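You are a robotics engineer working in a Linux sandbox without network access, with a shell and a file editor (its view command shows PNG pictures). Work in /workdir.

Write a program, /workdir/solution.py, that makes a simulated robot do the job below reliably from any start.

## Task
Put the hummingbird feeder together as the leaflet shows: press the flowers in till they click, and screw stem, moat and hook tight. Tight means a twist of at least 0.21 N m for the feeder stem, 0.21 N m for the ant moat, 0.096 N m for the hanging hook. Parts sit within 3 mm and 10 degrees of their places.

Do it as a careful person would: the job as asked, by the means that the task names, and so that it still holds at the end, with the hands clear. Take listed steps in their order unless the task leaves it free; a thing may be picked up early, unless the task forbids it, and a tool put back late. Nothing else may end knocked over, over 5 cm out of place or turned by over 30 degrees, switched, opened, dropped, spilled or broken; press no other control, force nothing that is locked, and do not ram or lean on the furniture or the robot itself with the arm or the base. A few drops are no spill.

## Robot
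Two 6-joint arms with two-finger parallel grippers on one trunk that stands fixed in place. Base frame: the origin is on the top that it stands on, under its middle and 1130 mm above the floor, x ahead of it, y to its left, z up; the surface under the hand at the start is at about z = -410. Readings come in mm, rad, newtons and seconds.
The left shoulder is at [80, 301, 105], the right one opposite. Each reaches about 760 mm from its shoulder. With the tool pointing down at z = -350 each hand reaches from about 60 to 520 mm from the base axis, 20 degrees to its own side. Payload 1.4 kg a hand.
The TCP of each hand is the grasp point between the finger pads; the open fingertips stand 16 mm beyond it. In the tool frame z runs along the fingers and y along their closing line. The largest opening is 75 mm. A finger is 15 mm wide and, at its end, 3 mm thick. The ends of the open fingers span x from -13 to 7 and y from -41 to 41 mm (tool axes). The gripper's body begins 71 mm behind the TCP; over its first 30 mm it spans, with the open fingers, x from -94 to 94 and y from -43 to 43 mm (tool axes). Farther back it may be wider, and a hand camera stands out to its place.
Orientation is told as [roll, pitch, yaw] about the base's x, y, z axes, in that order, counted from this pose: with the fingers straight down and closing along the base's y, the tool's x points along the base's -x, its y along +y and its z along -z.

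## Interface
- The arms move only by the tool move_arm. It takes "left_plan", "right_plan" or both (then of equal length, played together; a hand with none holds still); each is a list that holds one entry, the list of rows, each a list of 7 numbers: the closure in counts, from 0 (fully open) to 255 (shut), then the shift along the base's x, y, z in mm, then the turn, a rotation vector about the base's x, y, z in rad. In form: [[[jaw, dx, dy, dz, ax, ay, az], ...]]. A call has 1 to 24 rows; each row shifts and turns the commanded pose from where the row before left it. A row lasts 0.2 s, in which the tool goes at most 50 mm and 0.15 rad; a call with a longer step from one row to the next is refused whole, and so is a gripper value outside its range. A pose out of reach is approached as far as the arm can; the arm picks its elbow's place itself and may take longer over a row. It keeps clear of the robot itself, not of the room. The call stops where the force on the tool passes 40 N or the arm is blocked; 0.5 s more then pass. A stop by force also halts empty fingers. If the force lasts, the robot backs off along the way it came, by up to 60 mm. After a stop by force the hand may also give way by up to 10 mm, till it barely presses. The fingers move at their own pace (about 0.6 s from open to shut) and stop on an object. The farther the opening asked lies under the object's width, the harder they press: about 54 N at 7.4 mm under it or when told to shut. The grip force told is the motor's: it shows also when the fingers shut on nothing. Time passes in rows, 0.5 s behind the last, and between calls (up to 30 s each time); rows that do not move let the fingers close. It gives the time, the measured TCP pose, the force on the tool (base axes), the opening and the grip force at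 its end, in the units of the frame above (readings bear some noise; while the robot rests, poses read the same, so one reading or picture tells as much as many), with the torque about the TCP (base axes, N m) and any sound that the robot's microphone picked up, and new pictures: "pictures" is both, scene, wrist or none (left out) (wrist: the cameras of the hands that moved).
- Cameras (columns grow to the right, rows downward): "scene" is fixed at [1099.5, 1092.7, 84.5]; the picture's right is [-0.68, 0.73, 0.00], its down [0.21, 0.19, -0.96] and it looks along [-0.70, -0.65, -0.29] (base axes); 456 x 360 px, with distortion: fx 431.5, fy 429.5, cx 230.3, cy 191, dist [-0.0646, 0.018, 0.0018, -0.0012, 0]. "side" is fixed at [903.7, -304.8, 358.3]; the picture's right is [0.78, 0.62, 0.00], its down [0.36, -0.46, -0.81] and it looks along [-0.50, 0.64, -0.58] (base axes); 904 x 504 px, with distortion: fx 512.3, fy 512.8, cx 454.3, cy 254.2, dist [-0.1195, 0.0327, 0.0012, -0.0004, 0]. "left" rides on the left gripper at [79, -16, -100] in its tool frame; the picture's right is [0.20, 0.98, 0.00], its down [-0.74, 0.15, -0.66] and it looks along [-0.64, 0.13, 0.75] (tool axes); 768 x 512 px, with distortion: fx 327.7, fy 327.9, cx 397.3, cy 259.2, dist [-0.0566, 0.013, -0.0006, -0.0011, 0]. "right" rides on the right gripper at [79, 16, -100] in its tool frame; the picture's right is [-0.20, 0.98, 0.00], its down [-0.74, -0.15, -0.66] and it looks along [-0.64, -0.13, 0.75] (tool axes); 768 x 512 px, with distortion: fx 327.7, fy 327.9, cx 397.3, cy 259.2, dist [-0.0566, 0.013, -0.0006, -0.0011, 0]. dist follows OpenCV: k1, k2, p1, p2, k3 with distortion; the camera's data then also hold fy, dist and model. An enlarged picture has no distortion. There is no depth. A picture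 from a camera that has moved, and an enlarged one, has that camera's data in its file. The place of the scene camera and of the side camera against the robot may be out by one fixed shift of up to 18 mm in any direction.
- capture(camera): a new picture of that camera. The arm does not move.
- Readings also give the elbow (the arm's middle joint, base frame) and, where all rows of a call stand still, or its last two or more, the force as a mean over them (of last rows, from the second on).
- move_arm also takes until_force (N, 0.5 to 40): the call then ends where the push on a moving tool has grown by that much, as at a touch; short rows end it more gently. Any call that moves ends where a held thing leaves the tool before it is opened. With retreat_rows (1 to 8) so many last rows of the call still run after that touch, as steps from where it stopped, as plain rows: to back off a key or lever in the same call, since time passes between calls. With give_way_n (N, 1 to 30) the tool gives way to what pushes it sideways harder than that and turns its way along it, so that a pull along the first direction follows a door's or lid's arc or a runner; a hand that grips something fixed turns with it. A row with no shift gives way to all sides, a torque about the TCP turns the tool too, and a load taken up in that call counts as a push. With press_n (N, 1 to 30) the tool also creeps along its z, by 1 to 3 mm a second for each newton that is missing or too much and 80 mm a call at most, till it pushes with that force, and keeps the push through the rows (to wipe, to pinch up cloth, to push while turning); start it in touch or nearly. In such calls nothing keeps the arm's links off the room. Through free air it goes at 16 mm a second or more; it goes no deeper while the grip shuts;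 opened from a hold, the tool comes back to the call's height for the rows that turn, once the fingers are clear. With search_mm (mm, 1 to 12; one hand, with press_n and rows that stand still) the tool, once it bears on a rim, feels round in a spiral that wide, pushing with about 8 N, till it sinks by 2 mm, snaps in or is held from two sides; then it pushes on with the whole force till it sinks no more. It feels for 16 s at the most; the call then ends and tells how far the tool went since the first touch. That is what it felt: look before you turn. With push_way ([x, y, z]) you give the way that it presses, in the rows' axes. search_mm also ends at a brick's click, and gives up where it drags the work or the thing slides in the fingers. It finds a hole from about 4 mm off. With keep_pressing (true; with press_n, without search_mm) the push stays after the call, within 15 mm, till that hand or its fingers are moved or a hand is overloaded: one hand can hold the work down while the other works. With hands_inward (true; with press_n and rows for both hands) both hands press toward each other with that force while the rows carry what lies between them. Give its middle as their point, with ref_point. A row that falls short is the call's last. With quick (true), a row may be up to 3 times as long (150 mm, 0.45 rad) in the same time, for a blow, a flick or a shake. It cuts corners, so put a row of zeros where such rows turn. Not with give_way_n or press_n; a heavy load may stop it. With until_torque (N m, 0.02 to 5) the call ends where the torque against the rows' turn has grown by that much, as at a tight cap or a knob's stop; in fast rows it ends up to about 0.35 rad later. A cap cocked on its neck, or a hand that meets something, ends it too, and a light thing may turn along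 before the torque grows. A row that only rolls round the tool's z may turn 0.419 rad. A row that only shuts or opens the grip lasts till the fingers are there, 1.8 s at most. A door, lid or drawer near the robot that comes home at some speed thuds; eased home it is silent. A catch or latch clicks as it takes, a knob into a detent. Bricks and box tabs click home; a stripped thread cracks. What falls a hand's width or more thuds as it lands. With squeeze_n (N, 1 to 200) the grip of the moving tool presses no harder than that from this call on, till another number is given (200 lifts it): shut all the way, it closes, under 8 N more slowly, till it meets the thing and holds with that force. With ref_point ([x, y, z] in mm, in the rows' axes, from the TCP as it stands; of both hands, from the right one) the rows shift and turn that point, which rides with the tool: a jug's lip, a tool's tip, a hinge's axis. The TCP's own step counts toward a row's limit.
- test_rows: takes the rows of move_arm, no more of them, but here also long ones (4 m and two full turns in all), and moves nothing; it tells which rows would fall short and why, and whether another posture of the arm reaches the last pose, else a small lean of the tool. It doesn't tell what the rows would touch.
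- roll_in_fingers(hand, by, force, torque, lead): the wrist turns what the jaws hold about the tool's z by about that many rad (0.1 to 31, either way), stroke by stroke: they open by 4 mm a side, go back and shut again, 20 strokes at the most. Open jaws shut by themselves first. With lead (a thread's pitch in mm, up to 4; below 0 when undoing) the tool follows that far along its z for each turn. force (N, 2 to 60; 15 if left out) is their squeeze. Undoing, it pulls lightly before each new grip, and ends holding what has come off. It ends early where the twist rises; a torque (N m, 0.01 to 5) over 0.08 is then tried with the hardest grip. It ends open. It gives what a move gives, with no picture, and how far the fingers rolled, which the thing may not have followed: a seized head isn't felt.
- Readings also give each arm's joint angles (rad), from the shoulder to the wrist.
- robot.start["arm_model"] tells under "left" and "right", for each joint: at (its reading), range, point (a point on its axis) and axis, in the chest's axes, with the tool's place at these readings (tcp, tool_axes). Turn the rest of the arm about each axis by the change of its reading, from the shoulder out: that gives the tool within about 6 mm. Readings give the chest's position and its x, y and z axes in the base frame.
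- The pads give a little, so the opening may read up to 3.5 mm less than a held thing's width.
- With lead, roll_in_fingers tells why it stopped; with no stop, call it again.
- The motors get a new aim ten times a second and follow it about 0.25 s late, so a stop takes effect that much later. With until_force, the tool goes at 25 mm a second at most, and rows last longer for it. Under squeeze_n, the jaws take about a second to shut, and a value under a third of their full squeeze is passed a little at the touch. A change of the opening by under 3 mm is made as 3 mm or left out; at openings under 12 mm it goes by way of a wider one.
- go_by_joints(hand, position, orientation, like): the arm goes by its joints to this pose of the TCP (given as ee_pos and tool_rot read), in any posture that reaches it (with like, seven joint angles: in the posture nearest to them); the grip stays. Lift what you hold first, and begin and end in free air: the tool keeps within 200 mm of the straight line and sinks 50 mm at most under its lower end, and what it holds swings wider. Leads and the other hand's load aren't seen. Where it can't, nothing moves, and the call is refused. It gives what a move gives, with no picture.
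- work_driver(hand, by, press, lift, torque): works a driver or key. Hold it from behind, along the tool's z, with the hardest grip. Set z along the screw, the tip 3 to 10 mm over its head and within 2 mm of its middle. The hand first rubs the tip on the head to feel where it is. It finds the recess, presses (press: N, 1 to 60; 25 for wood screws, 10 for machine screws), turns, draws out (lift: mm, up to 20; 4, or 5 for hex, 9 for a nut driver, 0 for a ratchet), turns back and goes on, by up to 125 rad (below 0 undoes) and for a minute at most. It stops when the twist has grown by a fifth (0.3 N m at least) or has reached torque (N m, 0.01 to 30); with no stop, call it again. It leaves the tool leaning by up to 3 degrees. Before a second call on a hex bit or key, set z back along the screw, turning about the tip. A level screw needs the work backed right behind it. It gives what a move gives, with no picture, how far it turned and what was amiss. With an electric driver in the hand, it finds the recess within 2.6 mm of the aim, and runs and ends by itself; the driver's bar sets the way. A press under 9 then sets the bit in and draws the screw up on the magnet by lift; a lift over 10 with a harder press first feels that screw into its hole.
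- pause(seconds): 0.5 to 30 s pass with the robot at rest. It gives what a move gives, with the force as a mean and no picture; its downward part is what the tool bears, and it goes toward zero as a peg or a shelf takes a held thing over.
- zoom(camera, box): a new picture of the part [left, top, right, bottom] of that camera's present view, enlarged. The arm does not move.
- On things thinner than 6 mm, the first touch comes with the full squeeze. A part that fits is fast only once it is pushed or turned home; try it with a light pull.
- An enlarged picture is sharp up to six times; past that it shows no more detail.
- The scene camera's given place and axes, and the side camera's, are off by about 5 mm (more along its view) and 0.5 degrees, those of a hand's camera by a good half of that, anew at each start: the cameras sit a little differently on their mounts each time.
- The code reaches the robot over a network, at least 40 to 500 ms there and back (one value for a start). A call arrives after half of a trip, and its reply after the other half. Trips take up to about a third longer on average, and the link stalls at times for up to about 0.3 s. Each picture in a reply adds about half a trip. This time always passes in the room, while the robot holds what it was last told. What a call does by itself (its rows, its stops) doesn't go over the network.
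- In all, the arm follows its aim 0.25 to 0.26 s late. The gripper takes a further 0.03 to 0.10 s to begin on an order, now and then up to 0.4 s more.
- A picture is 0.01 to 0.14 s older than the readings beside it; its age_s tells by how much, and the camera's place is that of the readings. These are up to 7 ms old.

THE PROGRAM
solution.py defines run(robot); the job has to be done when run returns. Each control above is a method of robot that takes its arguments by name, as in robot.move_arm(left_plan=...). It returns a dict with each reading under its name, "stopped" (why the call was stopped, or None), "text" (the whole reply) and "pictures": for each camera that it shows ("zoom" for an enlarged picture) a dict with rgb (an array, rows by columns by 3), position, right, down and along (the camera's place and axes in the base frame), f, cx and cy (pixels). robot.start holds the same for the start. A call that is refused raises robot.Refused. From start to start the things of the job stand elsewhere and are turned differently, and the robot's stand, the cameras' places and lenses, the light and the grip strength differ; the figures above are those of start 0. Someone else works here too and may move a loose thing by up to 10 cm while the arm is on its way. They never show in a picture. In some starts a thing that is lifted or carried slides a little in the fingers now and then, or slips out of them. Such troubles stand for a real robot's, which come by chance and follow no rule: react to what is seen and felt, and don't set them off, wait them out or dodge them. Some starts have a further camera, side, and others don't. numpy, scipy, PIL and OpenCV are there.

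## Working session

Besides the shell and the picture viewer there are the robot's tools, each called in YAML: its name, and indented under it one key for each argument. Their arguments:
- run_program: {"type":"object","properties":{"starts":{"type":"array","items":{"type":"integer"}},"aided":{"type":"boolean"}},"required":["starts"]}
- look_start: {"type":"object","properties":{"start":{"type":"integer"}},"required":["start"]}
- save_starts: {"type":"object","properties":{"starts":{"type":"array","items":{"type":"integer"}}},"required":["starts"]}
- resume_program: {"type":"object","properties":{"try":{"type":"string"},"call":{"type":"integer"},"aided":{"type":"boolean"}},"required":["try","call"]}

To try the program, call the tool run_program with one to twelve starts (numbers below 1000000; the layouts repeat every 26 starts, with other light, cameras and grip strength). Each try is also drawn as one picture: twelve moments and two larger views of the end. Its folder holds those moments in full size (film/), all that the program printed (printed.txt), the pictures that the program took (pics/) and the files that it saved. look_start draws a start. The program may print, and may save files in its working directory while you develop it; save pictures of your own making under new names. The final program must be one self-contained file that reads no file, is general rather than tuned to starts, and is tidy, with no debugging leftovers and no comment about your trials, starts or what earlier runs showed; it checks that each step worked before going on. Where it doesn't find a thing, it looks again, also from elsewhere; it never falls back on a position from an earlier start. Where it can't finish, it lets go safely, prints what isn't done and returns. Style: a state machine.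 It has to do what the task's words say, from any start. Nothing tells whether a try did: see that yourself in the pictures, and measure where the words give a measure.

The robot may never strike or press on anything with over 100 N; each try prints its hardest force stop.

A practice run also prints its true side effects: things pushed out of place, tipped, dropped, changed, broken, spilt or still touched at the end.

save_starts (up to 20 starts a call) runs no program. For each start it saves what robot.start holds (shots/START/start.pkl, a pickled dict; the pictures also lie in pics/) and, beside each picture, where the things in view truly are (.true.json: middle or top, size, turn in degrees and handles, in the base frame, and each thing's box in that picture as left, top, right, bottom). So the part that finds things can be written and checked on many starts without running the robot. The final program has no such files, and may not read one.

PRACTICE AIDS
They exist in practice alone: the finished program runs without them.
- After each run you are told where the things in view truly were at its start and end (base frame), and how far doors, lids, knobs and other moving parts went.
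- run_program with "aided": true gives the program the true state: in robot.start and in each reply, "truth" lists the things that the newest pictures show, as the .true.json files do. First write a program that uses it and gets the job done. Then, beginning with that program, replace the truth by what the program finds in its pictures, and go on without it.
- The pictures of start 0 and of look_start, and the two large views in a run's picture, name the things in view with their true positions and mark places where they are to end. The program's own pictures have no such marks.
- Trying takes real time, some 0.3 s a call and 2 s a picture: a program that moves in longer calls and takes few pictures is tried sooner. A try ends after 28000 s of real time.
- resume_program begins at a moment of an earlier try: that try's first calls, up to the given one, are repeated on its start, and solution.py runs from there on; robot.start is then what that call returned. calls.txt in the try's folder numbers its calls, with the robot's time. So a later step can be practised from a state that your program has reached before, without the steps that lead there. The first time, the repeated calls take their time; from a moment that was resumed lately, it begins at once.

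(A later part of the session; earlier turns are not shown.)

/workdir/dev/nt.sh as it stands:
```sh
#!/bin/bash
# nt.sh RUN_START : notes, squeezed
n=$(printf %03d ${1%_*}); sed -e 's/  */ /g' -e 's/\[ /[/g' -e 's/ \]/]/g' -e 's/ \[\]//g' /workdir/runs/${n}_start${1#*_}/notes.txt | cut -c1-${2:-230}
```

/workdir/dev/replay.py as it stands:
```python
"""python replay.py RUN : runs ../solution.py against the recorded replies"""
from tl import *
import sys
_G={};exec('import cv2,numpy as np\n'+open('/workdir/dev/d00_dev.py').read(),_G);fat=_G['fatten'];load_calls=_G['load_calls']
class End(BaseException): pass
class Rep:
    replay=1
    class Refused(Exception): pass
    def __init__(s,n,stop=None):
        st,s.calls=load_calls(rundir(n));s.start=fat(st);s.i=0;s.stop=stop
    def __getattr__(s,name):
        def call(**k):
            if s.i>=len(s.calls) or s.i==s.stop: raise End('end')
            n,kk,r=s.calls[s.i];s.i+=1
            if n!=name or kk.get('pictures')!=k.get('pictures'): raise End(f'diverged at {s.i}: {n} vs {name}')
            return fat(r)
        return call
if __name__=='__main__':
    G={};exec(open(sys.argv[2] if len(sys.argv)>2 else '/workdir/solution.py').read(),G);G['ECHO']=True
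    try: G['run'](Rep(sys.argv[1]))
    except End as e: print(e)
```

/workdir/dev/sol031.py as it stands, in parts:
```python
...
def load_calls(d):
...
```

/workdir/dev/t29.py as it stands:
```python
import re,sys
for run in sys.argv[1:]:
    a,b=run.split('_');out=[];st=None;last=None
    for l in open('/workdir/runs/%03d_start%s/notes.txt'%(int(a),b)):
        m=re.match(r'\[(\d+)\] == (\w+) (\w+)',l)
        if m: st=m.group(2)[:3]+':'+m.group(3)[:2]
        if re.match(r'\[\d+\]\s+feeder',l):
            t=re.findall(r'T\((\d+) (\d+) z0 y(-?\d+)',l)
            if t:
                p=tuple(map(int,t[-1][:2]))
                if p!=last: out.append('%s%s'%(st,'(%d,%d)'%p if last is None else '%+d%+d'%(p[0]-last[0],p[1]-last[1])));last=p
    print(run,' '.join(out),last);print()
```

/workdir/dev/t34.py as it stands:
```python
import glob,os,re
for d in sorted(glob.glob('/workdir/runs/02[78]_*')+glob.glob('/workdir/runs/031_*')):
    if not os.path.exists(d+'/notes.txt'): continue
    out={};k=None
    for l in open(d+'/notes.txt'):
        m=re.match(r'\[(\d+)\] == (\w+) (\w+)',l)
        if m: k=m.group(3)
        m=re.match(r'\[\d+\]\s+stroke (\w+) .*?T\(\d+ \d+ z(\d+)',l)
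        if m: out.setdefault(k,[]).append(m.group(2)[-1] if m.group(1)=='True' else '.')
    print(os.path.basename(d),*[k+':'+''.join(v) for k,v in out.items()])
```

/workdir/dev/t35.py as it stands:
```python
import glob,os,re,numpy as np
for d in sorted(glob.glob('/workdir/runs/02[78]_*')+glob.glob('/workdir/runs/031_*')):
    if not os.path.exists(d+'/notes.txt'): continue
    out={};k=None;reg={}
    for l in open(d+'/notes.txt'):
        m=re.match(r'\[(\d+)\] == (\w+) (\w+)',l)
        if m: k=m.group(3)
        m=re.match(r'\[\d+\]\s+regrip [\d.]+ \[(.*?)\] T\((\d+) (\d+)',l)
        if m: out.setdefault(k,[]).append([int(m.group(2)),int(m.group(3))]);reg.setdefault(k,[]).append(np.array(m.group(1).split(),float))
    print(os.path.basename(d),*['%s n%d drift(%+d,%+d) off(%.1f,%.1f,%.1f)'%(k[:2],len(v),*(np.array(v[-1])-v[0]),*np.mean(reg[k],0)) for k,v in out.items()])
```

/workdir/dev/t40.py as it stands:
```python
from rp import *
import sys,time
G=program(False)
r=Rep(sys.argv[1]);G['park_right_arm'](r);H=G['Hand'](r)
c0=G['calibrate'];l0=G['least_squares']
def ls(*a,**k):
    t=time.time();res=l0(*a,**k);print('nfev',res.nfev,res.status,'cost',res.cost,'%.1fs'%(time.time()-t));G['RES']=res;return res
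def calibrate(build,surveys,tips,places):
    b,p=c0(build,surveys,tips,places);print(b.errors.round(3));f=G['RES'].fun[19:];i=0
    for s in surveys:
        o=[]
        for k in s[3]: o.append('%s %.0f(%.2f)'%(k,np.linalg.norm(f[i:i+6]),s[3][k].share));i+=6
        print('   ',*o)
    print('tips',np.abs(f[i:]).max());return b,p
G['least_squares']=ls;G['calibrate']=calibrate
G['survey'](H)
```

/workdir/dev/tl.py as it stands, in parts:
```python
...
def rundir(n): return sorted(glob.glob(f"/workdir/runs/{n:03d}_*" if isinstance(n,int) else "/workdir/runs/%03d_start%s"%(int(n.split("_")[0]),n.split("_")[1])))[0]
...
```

```bash
cd /workdir/dev; (python3 t40.py 32_295 | tail -18 | cut -c1-150 > /tmp/o1 &  python3 t40.py 31_243 | tail -18 | cut -c1-150 > /tmp/o2; wait); cat /tmp/o1 /tmp/o2; ./nt.sh 32_295 | grep -m3 "look"; ./nt.sh 31_243 | grep -m3 "look"
```

```text
nfev 4 2 cost 338.6005218528587 1.6s
[-0.63 -0.01 -0.02 -0.    0.02 -0.02 -0.   -0.02  0.01  0.    0.    0.01  0.    2.38 -3.24  0.33 -0.    0.    0.  ]
    shade 2(1.00)
    cover 2(0.96) shade 2(1.00)
    dish 3(0.95) ring 4(0.70) guard 3(1.00) stem 2(0.90)
    dish 2(0.89) guard 3(1.00) cover 3(1.00) moat 4(0.80) stem 2(0.91)
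    dish 3(0.91) guard 2(0.94) cover 2(1.00) stem 4(0.97)
    dish 1(0.89) ring 2(0.94) guard 3(0.96) stem 3(0.94)
    ring 2(0.78) guard 3(0.97) moat 4(0.83)
    ring 5(0.78) guard 3(0.93) moat 3(0.68)
    dish 2(0.92) guard 3(1.00) moat 3(0.78) stem 3(0.95)
    dish 2(0.98) guard 2(0.98) moat 7(0.69) stem 2(0.97)
    dish 1(0.92) guard 1(0.92) cover 1(1.00) moat 2(0.87) stem 1(0.93)
    dish 1(0.89) ring 2(0.70) guard 1(0.96) moat 2(0.86) stem 1(0.93)
    dish 2(0.93) guard 1(0.96) cover 3(0.95) shade 3(1.00) moat 2(0.76) stem 1(0.93)
    dish 1(0.85) guard 2(0.93) cover 2(0.98) shade 2(1.00) stem 2(0.90)
    cover 2(0.99) shade 2(0.97)
tips 90.57781939714128
nfev 4 2 cost 241.74896296211028 1.2s
[-1.37 -0.01 -0.02 -0.    0.02 -0.02 -0.   -0.02  0.01  0.    0.    0.01  0.   -1.61  0.14  6.68 -0.   -0.    0.  ]
    shade 2(1.00)
    cover 2(0.97) shade 2(1.00)
    dish 2(0.91) ring 3(0.75) guard 3(1.00) stem 1(0.92)
    dish 2(0.99) guard 3(1.00) cover 2(1.00) stem 2(0.94)
    dish 3(0.92) guard 2(0.99) cover 3(1.00) stem 4(0.94)
    dish 1(0.93) ring 2(0.93) guard 3(0.97) cover 2(1.00) shade 4(0.91) stem 2(0.96)
    ring 3(0.92) guard 2(0.97) moat 3(0.92)
    ring 5(0.83) guard 2(0.95) moat 2(0.76)
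    dish 2(0.93) guard 3(1.00) moat 3(0.93) stem 3(0.97)
    dish 2(1.00) guard 2(1.00) moat 3(0.78) stem 1(0.98)
    dish 1(0.94) ring 2(0.81) guard 1(0.99) moat 2(1.00) stem 1(0.94)
    dish 1(0.98) ring 2(0.89) guard 1(0.95) moat 1(0.94) stem 1(0.96)
    dish 3(0.99) guard 2(0.95) cover 1(0.95) shade 2(1.00) moat 2(0.82) stem 1(0.94)
    dish 2(0.93) guard 2(0.95) cover 3(0.97) shade 3(0.99) stem 2(0.99)
    cover 2(1.00) shade 2(0.96)
tips 51.02143589945312
[51] look 80 [-0.14 -1.07 0.2] 28.24 yaw -29.59 tilt -0.00 T(289 81 z0 y89 t0)
[54] look 25 [-0.06 0.68 -0.22] 29.02 yaw -3.31 tilt -0.00 T(289 81 z0 y89 t0)
[81] look 80 [-2.88 -0.47 0.25] -0.00 yaw -104.88 tilt -0.00 T(495 175 z0 y106 t0)
[51] look 80 [0.44 -0.78 0.19] 28.22 yaw -29.74 tilt -0.00 T(289 81 z0 y89 t0)
[54] look 25 [0.19 0.32 0.04] 29.10 yaw -3.60 tilt -0.00 T(289 81 z0 y89 t0)
[84] look 80 [-2.05 -0.51 0.3] -0.00 yaw -104.88 tilt -0.00 T(495 175 z0 y106 t0)
```

```bash
cd /workdir/dev; cat > t41.py <<'E'
from replay import *
import sys,dill
E
python3 -c "import dill" 2>&1 | tail -1; cat > t41.py <<'E'
from rp import *
st,calls=load_calls(rundir('32_295'))
for i in range(760,816):
    n,k,r=calls[i-1]
    if n=='move_arm': print(i,len(k['left_plan'][0]),r['left_ee_pos'],r['left_tool_rot'],r['stopped'] or '', 'OOR' if 'out of reach' in r['text'] else '')
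E
python3 t41.py | cut -c1-120
```

```text
ModuleNotFoundError: No module named 'dill'
760 1 [297.4, 336.0, -181.0] [0.023, -0.18, 0.155]  
761 2 [298.9, 335.5, -181.0] [0.023, -0.187, 0.153]  
762 2 [298.3, 334.8, -181.5] [0.017, -0.19, 0.156]  
763 1 [297.4, 334.2, -181.5] [0.019, -0.189, 0.155]  
764 4 [301.9, 333.7, -153.6] [0.017, -0.19, 0.153]  
765 1 [302.1, 333.4, -152.7] [0.017, -0.192, 0.153]  
766 21 [286.1, 111.1, -88.9] [0.004, 0.377, -0.822]  
768 12 [334.5, 130.6, -92.5] [0.012, 0.08, -0.674]  
770 14 [371.0, 292.9, -90.6] [0.021, 0.117, -0.148]  
772 15 [345.4, 494.7, -84.7] [0.03, 0.334, 0.469]  
774 12 [342.2, 545.3, -88.9] [0.036, 0.012, 0.579]  
776 1 [342.2, 545.3, -88.9] [0.036, 0.012, 0.579]  
777 24 [336.8, 203.6, -186.7] [0.026, 0.34, 0.246]  
778 2 [336.7, 203.6, -186.8] [0.026, 0.34, 0.246]  
780 13 [352.5, 332.3, -185.2] [0.019, 0.358, -0.019]  
782 13 [310.0, 452.2, -184.9] [0.005, 0.372, -0.294]  
784 1 [309.9, 452.2, -184.9] [0.005, 0.372, -0.294]  
785 17 [327.5, 179.1, -185.0] [0.011, 0.377, -0.55]  
787 15 [342.1, 372.2, -184.3] [-0.007, 0.389, -0.599]  
789 2 [341.6, 371.1, -184.5] [-0.007, 0.389, -0.6]  
790 2 [340.2, 371.0, -184.7] [-0.009, 0.393, -0.602]  
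791 1 [340.2, 370.9, -184.8] [-0.009, 0.393, -0.602]  
792 5 [344.1, 371.5, -149.0] [-0.012, 0.396, -0.604]  
793 1 [343.9, 371.6, -148.9] [-0.014, 0.398, -0.604]  
794 18 [302.8, 136.0, -91.5] [0.016, 0.368, -0.401]  
796 12 [351.1, 160.0, -91.3] [0.019, 0.068, -0.255]  
798 14 [371.4, 326.9, -89.4] [0.033, 0.101, 0.269]  
800 15 [321.5, 523.0, -86.4] [0.035, 0.312, 0.883]  
802 12 [314.0, 573.6, -88.2] [0.037, -0.002, 1.0]  
804 1 [313.9, 573.6, -88.2] [0.037, -0.002, 1.0]  
805 24 [221.1, 57.6, -181.7] [0.019, 0.36, -0.084]  
806 5 [221.3, 56.0, -187.9] [0.016, 0.356, -0.085]  
808 2 [221.4, 55.8, -188.0] [0.014, 0.354, -0.085]  
809 2 [221.4, 55.8, -188.1] [0.014, 0.354, -0.085]  
810 1 [220.2, 57.1, -189.4] [0.012, 0.352, -0.087]  
811 5 [224.5, 53.6, -152.7] [0.021, 0.338, -0.087]  
812 1 [224.6, 53.6, -152.7] [0.021, 0.338, -0.087]  
813 1 [224.6, 53.6, -152.7] [0.021, 0.338, -0.087]  
814 2 [225.1, 52.9, -153.6] [0.016, 0.333, -0.089]  
815 2 [225.0, 52.8, -153.6] [0.016, 0.333, -0.089]  
```

```bash
cd /workdir/dev; sed -i "s#glob.glob('/workdir/runs/02\[78\]_\*')+glob.glob('/workdir/runs/031_\*')#glob.glob('/workdir/runs/%03d_*'%int(__import__('sys').argv[1]))#" t34.py t35.py; python3 t34.py 32; python3 t35.py 32; python3 t29.py 32_274 32_283 | cut -c1-700; grep -h "eased" ../runs/032_*/notes.txt | grep -o "z[0-9]* y" | sort | uniq -c
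```

```text
032_start271 stem:............2 moat:............9 hook:.........................8
032_start272
032_start273 stem:............2 moat:............9
032_start274 stem:............2 moat:............9 hook:........................88
032_start279 stem:............2 moat:2......0..00...9
032_start281 stem:............2
032_start283 stem:............2 moat:........0....9 hook:.........................8
032_start286 stem:............2 moat:............9 hook:.........................8
032_start289 stem:............2 moat:............9
032_start292 stem:............2 moat:...........9.9
032_start295 stem:............2 moat:............9
032_start298 stem:............2 moat:...........9.9 hook:........................88
032_start271 st n6 drift(+0,+1) off(-0.3,-0.1,0.8) mo n6 drift(+2,+2) off(-0.5,-0.1,0.8) ho n13 drift(+0,-1) off(-1.0,-0.4,0.5)
032_start272
032_start273 st n6 drift(+0,+1) off(-0.3,0.0,0.7) mo n6 drift(-2,+1) off(-0.7,-0.7,0.4)
032_start274 st n6 drift(+2,-1) off(-1.2,-0.5,1.0) mo n6 drift(-2,+1) off(-0.8,0.0,1.1) ho n13 drift(+2,+1) off(-0.9,-0.4,0.4)
032_start279 st n6 drift(+4,+1) off(-0.7,-0.3,0.8) mo n6 drift(+3,+0) off(-1.2,-0.1,0.7)
032_start281 st n6 drift(+0,+1) off(-0.3,-0.3,0.7)
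032_start283 st n6 drift(+3,-1) off(-0.6,-0.3,0.5) mo n6 drift(+1,+0) off(-1.4,-0.3,0.3) ho n13 drift(+7,+2) off(-1.6,-0.4,0.7)
032_start286 st n6 drift(+2,+1) off(-1.0,0.1,0.5) mo n6 drift(+1,+1) off(-1.7,-0.1,0.6) ho n13 drift(+3,+1) off(-1.3,-0.3,1.0)
032_start289 st n6 drift(+0,+0) off(-0.4,0.1,1.0) mo n6 drift(+0,+0) off(-0.9,-0.2,0.7)
032_start292 st n6 drift(+1,-1) off(-0.4,0.0,0.7) mo n6 drift(-1,+1) off(-0.3,0.0,1.0)
032_start295 st n6 drift(-1,+1) off(-0.8,-0.1,0.9) mo n6 drift(+1,+1) off(-1.1,-0.3,0.9)
032_start298 st n6 drift(+4,+1) off(-0.8,-0.0,0.4) mo n6 drift(+2,+0) off(-0.9,-0.4,0.5) ho n13 drift(+7,+3) off(-1.2,-0.7,0.7)
32_274 CAR:ri(343,363) CHE:gu+0+1 CHE:co+2+1 INS:fl+1+0 INS:fl-1+0 CHE:fl+1+0 CHE:fl+0-1 CHE:fl+1+0 CHE:fl+1+0 REG:st-1+0 REG:st+3-1 REG:st+3+1 REG:st-1+0 REG:st+0-1 CHE:st+1-1 INS:mo-1-1 INS:mo+3+2 INS:mo+1+0 INS:mo+1-1 CAR:mo+2+0 REG:mo+1+0 REG:mo-1+1 REG:mo-1+0 CHE:mo+1+0 INS:ho+1+0 REG:ho+0+1 REG:ho+1+0 REG:ho+1+0 CHE:ho+2+0 (364, 364)

32_283 CAR:ri(361,351) CHE:gu+0+1 CHE:co-1+0 INS:fl+1+0 CHE:fl+1+1 CHE:fl-1-1 INS:fl+1+0 REG:st+0+1 REG:st+1+0 REG:st+0-1 REG:st+1+0 CHE:st+2-1 CHE:sh+1+0 INS:mo+0+1 REG:mo+0-1 REG:mo+0+1 REG:mo+1+0 REG:mo-1+0 REG:mo+1+0 CHE:mo+1+0 REG:ho+1+0 REG:ho+1+0 REG:ho+1+0 REG:ho+1+0 REG:ho+0+1 REG:ho+1+0 REG:ho+1+0 CHE:ho+2+0 (377, 353)

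    129 z29 y
      3 z30 y
```

```bash
cd /workdir/dev; grep  -B3 -A6 "eased.* z30 y" ../runs/032_*/notes.txt | sed -e 's/  */ /g' -e 's/.*start//' -e 's/notes.txt//' | cut -c1-140 | head -34; ./nt.sh 32_274 170 | awk -F'[][]' '$2>=755 && $2<=850' | grep -v "feeder [0-9]" | head -90
```

```text
273/-[380] ! ['heard: snap']
273/-[380] press 30 17.00 [-4.73 -1.43 27.18] T(295 328 z29 y60 t1) heard: snap
273/-[381] eased -1.80 [-0.02 -1.58 29.24] T(295 328 z29 y60 t0)
273/:[382] eased -2.60 [ 0.14 -1.69 29.73] T(294 327 z30 y60 t0)
273/-[382] == RELEASE flower
273/-[385] == CHECK flower
273/-[386] feeder 0 False 8 0.67 935 [-0.16 -1.91 0.01] -0.49 T(335 324 z0 y122 t0)
273/-[386] check 0.92 [-0.1 -0.25 0. ] [0.43 0.95] 0.86 T(294 327 z29 y60 t0) T(335 324 z0 y122 t0)
273/-[386] == CHOOSE None
273/-[386] == APPROACH flower
--
281/-[314] press 35 22.70 [-7.36 -2.61 28.12] T(305 366 z30 y69 t0) 
281/-[315] ! ['heard: snap']
281/-[315] press 40 26.40 [-7.95 -2.6 26.71] T(305 366 z29 y69 t0) heard: snap
281/:[316] eased -0.80 [-5.47 -1.46 29.88] T(302 365 z30 y69 t0)
281/:[317] eased -2.10 [-5.23 -0.87 30.06] T(302 365 z30 y69 t0)
281/-[317] == RELEASE flower
281/-[320] == CHECK flower
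281/-[321] feeder 0 False 7 0.71 915 [-3.88 -1.33 -0. ] 0.07 T(342 357 z0 y64 t0)
281/-[321] check 0.97 [-0.32 -0.19 -0. ] [0.88 0.75] 0.81 T(302 365 z29 y69 t0) T(342 357 z0 y64 t0)
281/-[321] == CHOOSE None
281/-[321] == APPROACH flower
[755] set -1 [398.35 17.65 1.39] 0.11 tilt 25.26 T(386 26 z0 y88 t0)
[756] set 2 [399.5 14.38 1.19] 0.39 tilt 25.26 T(388 24 z0 y88 t1)
[759] left T(389 23 z0 y88 t0)
[759] == CHOOSE moat
[759] == APPROACH moat
[762] down [-3.44 0.63 0.1] [12. 9. -11. 12. 8. 11.] [-1. 1. -1. -1. -1. -1.]
[763] look 80 [2.92 2.1 -0.22] 0.69 yaw 74.88 tilt -0.00 T(389 23 z0 y88 t0)
[764] down [2.59 0.37 -1.77] [9. 1. 12. -5. -9. 9.] [-1. 1. -1. 1. -1. -1.]
[765] look 25 [-0.6 -0.41 0.68] 0.69 yaw 74.88 tilt -0.00 T(389 23 z0 y88 t0)
[765] == GRASP moat
[766] down [-0.81 0.32 0.27] [3. 12. -9. -0. -12. 7.] [-1. 1. -1. 1. -1. -1.]
[767] at grasp [-0.29 0.07 -0.41] T(389 23 z0 y88 t0)
[769] closed 46.30 T(389 24 z0 y87 t0)
[771] held 3 0.99 [0.07 0.22 0.01] [0.51 -0.6] T(393 22 z41 y87 t0) [405.73 14.61 41.68]
[771] == CARRY moat
[773] down [-3.62 1.3 1.66] [3. 10. -4. -3. -12. 6.] [-1. 1. -1. -1. -1. -1.]
[774] held 3 0.95 [-0.09 -0.04 0.02] [0.25 -0.16] T(356 360 z171 y62 t1) [370.34 353.96 169.35]
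[774] == INSERT moat
[775] down [-5.68 0.92 -1.32] [4. 7. 0. -1. -6. 5.] [-1. 1. -1. -1. -1. -1.]
[776] lower (0, 5) 151.00 [0. 3.02 150.72] T(353 364 z152 y62 t1) 
[777] lower (0, 5) 147.25 [-0.79 3.02 147.56] T(353 364 z149 y62 t1) 
[778] lower (0, 5) 143.50 [-0.39 2.07 143.24] T(353 363 z145 y62 t1) 
[779] lower (0, 5) 139.75 [-0.23 3.12 141.5] T(353 364 z143 y62 t1) 
[780] lower (0, 5) 136.00 [0.52 3.27 141.32] T(354 364 z143 y62 t1) 
[782] down [-1.45 -0.17 0.79] [3. 8. 4. 0. -2. 4.] [-1. 1. -1. -1. -1. -1.]
[783] held 3 0.52 [-1.98 -0.65 -0.01] [0.33 0.57] T(360 364 z151 y62 t1) [367.05 354.32 157.2]
[783] held 12 0.53 [-1.88 -0.38 -0.24] [0.75 0.87] T(360 364 z151 y62 t1) [367.16 354.59 156.96]
[785] down [-1.27 1.01 -4.41] [4. 6. 7. -0. 0. 5.] [-1. 1. -1. -1. -1. -1.]
[786] down [2.94 1.75 -4.2] [3. 12. 5. -5. 1. 4.] [-1. 1. -1. -1. -1. -1.]
[787] down [4.53 0.4 2.44] [2. 12. 1. -12. 3. 3.] [-1. 1. -1. -1. -1. -1.]
[788] down [2.8 0.73 2.36] [2. 7. 3. -12. 2. 5.] [-1. 1. -1. -1. -1. -1.]
[789] lower (0, 0) 146.50 [-2.58 -0.48 148.71] T(356 363 z142 y62 t1) 
[790] lower (0, 0) 143.67 [-2.52 -0.58 148.64] T(356 363 z143 y62 t1) 
[792] down [-4.39 -0.06 1.71] [2. 4. 1. -9. 2. 3.] [-1. 1. -1. -1. -1. -1.]
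[793] held 3 0.49 [0.21 0.02 -0.] [0.34 -0.42] T(363 364 z150 y62 t1) [370.26 354.83 156.18]
[793] held 12 0.49 [0.43 0.17 -0.21] [0.71 -0.56] T(363 364 z150 y62 t1) [370.49 354.98 155.97]
[795] down [-5.07 -0.8 -4.71] [1. 2. 5. -5. 2. 2.] [-1. 1. -1. -1. -1. -1.]
[796] down [-0.68 -0.75 -4.08] [1. 9. 2. -3. 3. 2.] [-1. 1. -1. -1. -1. -1.]
[797] down [-0.3 -0.46 -4.13] [2. 12. 12. -12. 2. 5.] [-1. 1. -1. -1. -1. -1.]
[798] down [-0.33 -0.11 -4.12] [3. 12. 9. -12. 2. 5.] [-1. 1. -1. -1. -1. -1.]
[799] lower (-1.2, 0) 146.50 [-0.82 0.16 154.85] T(361 365 z149 y62 t0) 
[801] down [2.6 0.37 2.77] [3. 12. 6. -12. 1. 4.] [-1. 1. -1. -1. -1. -1.]
[802] held 3 0.50 [0.17 -0.01 -0.] [0.51 -0.19] T(358 364 z149 y62 t0) [365.78 355.14 155.27]
[802] held 12 0.51 [0.26 0.38 -0.22] [1.12 -0.09] T(358 364 z149 y62 t0) [365.87 355.53 155.05]
[804] down [2.44 -0.42 -3.87] [3. 9. 5. -10. 1. 4.] [-1. 1. -1. -1. -1. -1.]
[805] down [2.5 -0.34 -3.91] [4. 12. 8. -12. -2. 4.] [-1. 1. -1. -1. -1. -1.]
[806] down [2.08 -0.02 -3.65] [4. 12. 3. -12. -3. 4.] [-1. 1. -1. -1. -1. -1.]
[807] down [1.99 -0.35 -3.64] [4. 12. 7. -12. -5. 5.] [-1. 1. -1. -1. -1. -1.]
[808] lower (0, 0) 146.50 [-2.1 0.3 154.59] T(360 364 z149 y61 t1) 
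[810] down [1.32 0.19 3.1] [4. 12. 5. -12. -6. 6.] [-1. 1. -1. -1. -1. -1.]
[811] held 3 0.51 [0.05 0.11 -0.] [0.49 -0.02] T(360 365 z149 y61 t0) [367.16 355.06 154.95]
[811] held 12 0.51 [0.21 0.39 -0.24] [0.93 0.06] T(360 365 z149 y61 t0) [367.32 355.35 154.71]
[813] down [2.48 -0.31 -3.59] [4. 7. 7. -12. -6. 7.] [-1. 1. -1. -1. -1. -1.]
[814] down [2.19 -0.22 -3.33] [3. 12. 9. -12. -12. 5.] [-1. 1. -1. -1. -1. -1.]
[815] down [1.63 -0.18 -3.23] [3. 12. 9. -12. -12. 4.] [-1. 1. -1. -1. -1. -1.]
[816] down [-1.02 0. -2.06] [3. 12. 12. -12. -12. 3.] [-1. 1. -1. -1. -1. -1.]
[817] lower (1.2, 0) 146.50 [2.64 0.58 152.52] T(364 365 z148 y59 t8) 
[819] down [-2.78 -0.53 4.93] [4. 12. 12. -12. -10. 3.] [-1. 1. -1. -1. -1. -1.]
[820] held 3 0.46 [-1.35 -0.27 -0.] [0.58 0.48] T(365 365 z149 y60 t7) [371.02 354.81 152.92]
[820] held 12 0.65 [-0.06 1.78 -1.19] [-2.33 14.9] T(365 365 z149 y60 t7) [372.31 356.86 151.73]
[822] down [-5.43 -2.43 0.82] [8. 2. 9. 12. -1. 6.] [-1. 1. -1. -1. -1. -1.]
[823] down [-6.83 -2. 0.89] [7. -1. 3. 12. -11. 5.] [-1. 1. -1. -1. -1. -1.]
[824] down [-8.15 -1.84 0.77] [8. -6. 2. 12. -12. 7.] [-1. 1. -1. -1. -1. -1.]
[825] down [-8.5 -1.39 0.67] [5. -12. 7. 12. -12. 6.] [-1. 1. -1. -1. -1. -1.]
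[825] SETBACK the hand does not come to its place
[825] == RECOVER moat
[827] == CARRY moat
[828] down [16.32 8.85 17.54] [6. -12. 10. 12. -8. 11.] [-1. 1. -1. -1. -1. -1.]
[829] held 3 0.50 [1.04 -0.13 -0.01] [-0.04 -0.71] T(343 352 z152 y56 t7) [353.89 344.5 153.62]
[829] held 12 0.87 [0.25 -0.42 -1.85] [-1.83 5.22] T(343 352 z152 y56 t7) [353.1 344.21 151.78]
[829] == INSERT moat
[830] down [1.57 0.81 4.83] [2. -12. 6. 12. 12. 3.] [-1. 1. -1. -1. -1. -1.]
[831] lower (0, 5) 151.00 [-0.9 4.77 149.23] T(358 366 z149 y56 t1) 
[832] lower (0, 5) 147.25 [-0.71 4.91 148.86] T(358 366 z149 y55 t1) 
[833] lower (0, 5) 143.50 [-0.31 4.85 148.83] T(359 366 z149 y55 t2) 
[835] down [2.01 -0.1 3.3] [3. -12. 7. 12. 12. 1.] [-1. 1. -1. -1. -1. -1.]
[836] held 3 0.85 [0.32 -0.08 -0.02] [-0.14 -0.1] T(357 361 z155 y55 t1) [369.63 354.65 154.69]
[838] down [0.94 -0.64 0.53] [4. -12. 9. 12. 12. 3.] [-1. 1. -1. -1. -1. -1.]
[839] down [-3.33 -1.05 0.08] [5. -12. 7. 12. 12. 4.] [-1. 1. -1. -1. -1. -1.]
[840] down [1.22 0.4 0.24] [5. -12. 10. 12. 11. 4.] [-1. 1. -1. -1. -1. -1.]
[841] down [0.32 0.45 1.02] [5. -12. 9. 12. 11. 4.] [-1. 1. -1. -1. -1. -1.]
[842] lower (0, 0) 146.50 [0.46 0.01 145.89] T(359 362 z146 y56 t1) 
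[843] lower (0, 0) 143.67 [0.05 0.42 143.7] T(359 362 z144 y56 t1) 
[844] lower (0, 0) 140.83 [-0.35 0.38 142.64] T(359 362 z143 y56 t1) 
[845] lower (0, 0) 138.00 [0.97 0.51 142.3] T(360 362 z142 y55 t0) 
[845] == RELEASE moat
[848] == REGRIP moat
[850] down [-0.56 1.11 -0.17] [4. -12. 11. 10. 11. 3.] [-1. 1. -1. -1. -1. -1.]
```

```bash
cd /workdir/dev; ls; wc -l p*.py; cat p40_arm.py
```

```text
an32.py
ct.py
d00_dev.py
dd.py
dv.py
dv9.py
dx.py
dy.py
e40.py
ed.py
ex1.py
fin.py
final.py
found24.pkl
hd.py
held_27_173.pkl
held_27_205.pkl
held_28_212.pkl
held_28_215.pkl
held_28_222.pkl
ins.py
looks_27_173.pkl
looks_27_195.pkl
lt.py
lt2.py
mk.sh
nt.sh
old
p10_geom.py
p20_parts.py
p25_steps.py
p30_vision.py
p35_tumbled.py
p40_arm.py
p50_hand.py
p60_survey.py
p70_plan.py
p80_bench.py
p90_job.py
pics.py
prof.py
replay.py
rp.py
sol028.py
sol031.py
sv.py
t1.py
t10.py
t11.py
t12.py
t13.py
t14.py
t15.py
t16.py
t17.py
t18.py
t19.py
t2.py
t20.py
t21.py
t22.py
t23.py
t24.py
t25.py
t26.py
t27.py
t28.py
t29.py
t3.py
t30.py
t31.py
t32.py
t33.py
t34.py
t35.py
t36.py
t37.py
t38.py
t39.py
t4.py
t40.py
t41.py
t5.py
t6.pkl
t6.py
t7.py
t8.py
t9.py
tb.py
tl.py
vt.py
   118 p10_geom.py
   187 p20_parts.py
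     9 p25_steps.py
   306 p30_vision.py
   124 p35_tumbled.py
   157 p40_arm.py
   204 p50_hand.py
    97 p60_survey.py
   194 p70_plan.py
   182 p80_bench.py
   593 p90_job.py
    10 pics.py
    12 prof.py
  2193 total

# ---------------------------------------------------------------- the arm's build

REAL_JOINTS = [0, 1, 3, 4, 5, 6]
FINGERTIP = np.array([6.0, 1.6, 15.3])     # its corner on the camera's side, from the pad's middle
PAD_END = np.array([1.0, 0.0, 17.0])       # middle of the fingertips, as they meet things

# Convex pieces of one finger (y counts from its pad) and of the gripper's body, in tool axes.
KNEE = [(6, 0, -13), (6, 7, -13), (-30, 0, -13), (-30, 7, -13)]
FINGER = [np.array([(6, 0, 15.5), (6, 3.3, 15.5), (-4, 0, 15.5), (-4, 3.3, 15.5), *KNEE]),
          np.array([(5, 0, -71), (5, 25, -71), (5, 25, -52), (-70, 0, -45), (-70, 20, -62), *KNEE])]
HOUSING = np.array([(x, y, z) for x in (-94, 7) for y in (-43, 43) for z in (-66, -100)])


def hand_pieces(opening):
    return [HOUSING] + [(piece + [0, opening / 2, 0]) * [1, side, 1]
                        for piece in FINGER for side in (-1, 1)]


def heading_of(tool):
    """The direction on the table at right angles to the closing line, away from the camera."""
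    return np.arctan2(-tool.R[0, 1], tool.R[1, 1])


def tool_reading(reply, hand="left"):
    R = Rotation.from_euler("xyz", reply[hand + "_tool_rot"]).as_matrix()
    return Pose(reply[hand + "_ee_pos"], R @ DOWNWARD)


def camera_reading(picture):
    return Pose(picture["position"], squared_up([picture[k] for k in ("right", "down", "along")]))


class Chain:
    """The joints of the left arm as its own model tells them."""

    def __init__(self, start):
        model = start["arm_model"]["left"]
        chest = np.array(start["chest position"])
        self.zero, self.limits, points, axes = (
            np.array(model[key])[REAL_JOINTS] for key in ("at", "range", "point", "axis"))
        self.points, self.axes = points + chest, unit(axes)
        self.tool = Pose(model["tcp"] + chest, squared_up(model["tool_axes"]))

    def frames(self, joints):
        """The tool's pose, and a point and the axis of each joint."""
        R, p = np.eye(3), np.zeros(3)
        points, axes = np.empty((2, 6, 3))
        for i, angle in enumerate(joints - self.zero):
            points[i], axes[i] = R @ self.points[i] + p, R @ self.axes[i]
            R = R @ turn(self.axes[i] * angle)
            p = points[i] - R @ self.points[i]
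        return Pose(p, R) @ self.tool, points, axes

    def pose(self, joints):
        return self.frames(joints)[0]

    def torques(self, joints, point, force):
        """The torque (N m) that a force at a point puts on each joint."""
        _, points, axes = self.frames(joints)
        return np.cross(axes, point - points) @ force / 1000

    def weight(self, joints):
        """Roughly the torque that the arm's own weight puts on each joint."""
        tool, points, axes = self.frames(joints)
        links = (points[1:4] + points[2:5]) / 2
        middles = np.vstack([links, points[5], points[5] + 40 * tool.axis])
        masses = np.array([1.5, 1.0, 0.45, 0.4, 0.6]) * (np.arange(1, 6) >= np.arange(6)[:, None])
        levers = np.cross(axes[:, None], middles - points[:, None])[..., 2]
        return -0.00981 * np.sum(masses * levers, 1)

    def solve(self, pose, joints):
        """Joint angles for a tool pose, sought from the given ones; None if there are none."""
        for _ in range(25):
            tool, points, axes = self.frames(joints)
            error = tool.step_to(pose) * [1, 1, 1, 200, 200, 200]
            if np.abs(error).max() < 0.01:
                return joints
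            slopes = np.vstack([np.cross(axes, tool.p - points).T, 200 * axes.T])
            step = slopes.T @ np.linalg.solve(slopes @ slopes.T + 9 * np.eye(6), error)
            joints = joints + step * min(1, 0.5 / np.abs(step).max())
            joints[2] = max(joints[2], 0.05)
        return None


class Build:
    """Where the tool and its camera truly are for given joint readings.

    The errors are: height and tilt of the stand, an offset for each joint, the sag of three joints
    per N m, the play of the first joint, and the camera's place on its mount.
    """

    EXPECTED = np.r_[np.zeros(9), 0, 0.0008, 0.012, 0.0023, np.zeros(6)]
    SPREAD = np.r_[10, 0.02, 0.02, 1e-4, [0.03] * 4, 0.1, 0.0005, 0.0005, 0.005, 0.001,
                   [3] * 3, [0.006] * 3]

    def __init__(self, chain, read_mount, errors=EXPECTED):
        self.chain, self.read_mount, self.errors = chain, read_mount, errors
        self.stand = Pose((0, 0, errors[0])).turned(turn([*errors[1:3], 0]), chain.points[0])
        self.mount = read_mount.nudged(errors[13:])

    def bend(self, weight, lean):
        """What the joints stand beyond their readings."""
        errors = self.errors
        return errors[3:9] + np.r_[-errors[12] * lean, errors[9:12] * weight[1:4], 0, 0]

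    def tool(self, joints, lean=0.0):
        return self.stand @ self.chain.pose(joints + self.bend(self.chain.weight(joints), lean))

    def solve(self, pose, near, lean=0.0, margin=0.02):
        """The joint readings that put the tool at a true pose; None if it is out of reach."""
        joints = self.chain.solve(self.stand.inverse @ pose, near)
        if joints is None:
            return None
        joints = joints - self.bend(self.chain.weight(joints), lean)
        low, high = self.chain.limits.T
        return joints if np.all((joints > low + margin) & (joints < high - margin)) else None


def calibrate(build, surveys, tips, places):
    """Fits the arm's errors and the parts' places to what the camera saw.

    surveys holds (joints, lean, camera pose assumed, {kind: Fit}), tips holds (view, point in the
    tool, pixel), places the rough position of each kind.
    """
    kinds = list(places)
    count = len(Build.EXPECTED)
    jitter = np.r_[[0.4] * 3, [0.002] * 3]
    weights, whiteners = [], []
    for joints, _, camera, fits in surveys:
        weights.append(build.chain.weight(joints))
        slopes = np.vstack([fit.slopes_about(camera.p) for fit in fits.values()]) * jitter
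        whiteners.append(np.linalg.inv(np.linalg.cholesky(np.eye(len(slopes)) + slopes @ slopes.T)))

    def unpack(values):
        spots = {kind: np.r_[xy, TABLE_Z] for kind, xy in zip(kinds, values[count:].reshape(-1, 2))}
        return Build(build.chain, build.read_mount, values[:count]), spots

    def misfit(values):
        trial, spots = unpack(values)
        rows = [(trial.errors - Build.EXPECTED) / Build.SPREAD]
        for (joints, lean, camera, fits), weight, whitener in zip(surveys, weights, whiteners):
            true = trial.stand @ build.chain.pose(joints + trial.bend(weight, lean)) @ trial.mount
            back = camera @ true.inverse
            rows.append(whitener @ np.concatenate([
                fit.misfit(back @ Pose(spots[kind], fit.pose.levelled().R))
                for kind, fit in fits.items()]))
        for view, point, pixel in tips:
            view.pose = trial.mount
            rows.append((view.project(point) - pixel) / (0.12 * view.scale(point)))
        return np.concatenate(rows)

    start = np.r_[build.errors, np.ravel([places[kind][:2] for kind in kinds])]
    scale = np.r_[Build.SPREAD, np.full(2 * len(kinds), 5.0)]
    result = least_squares(misfit, start, x_scale=scale, loss="soft_l1", f_scale=1.5, max_nfev=25)
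    note("calibrated", np.sqrt(np.mean(result.fun ** 2)), np.median(np.abs(result.fun)))
    return unpack(result.x)
```

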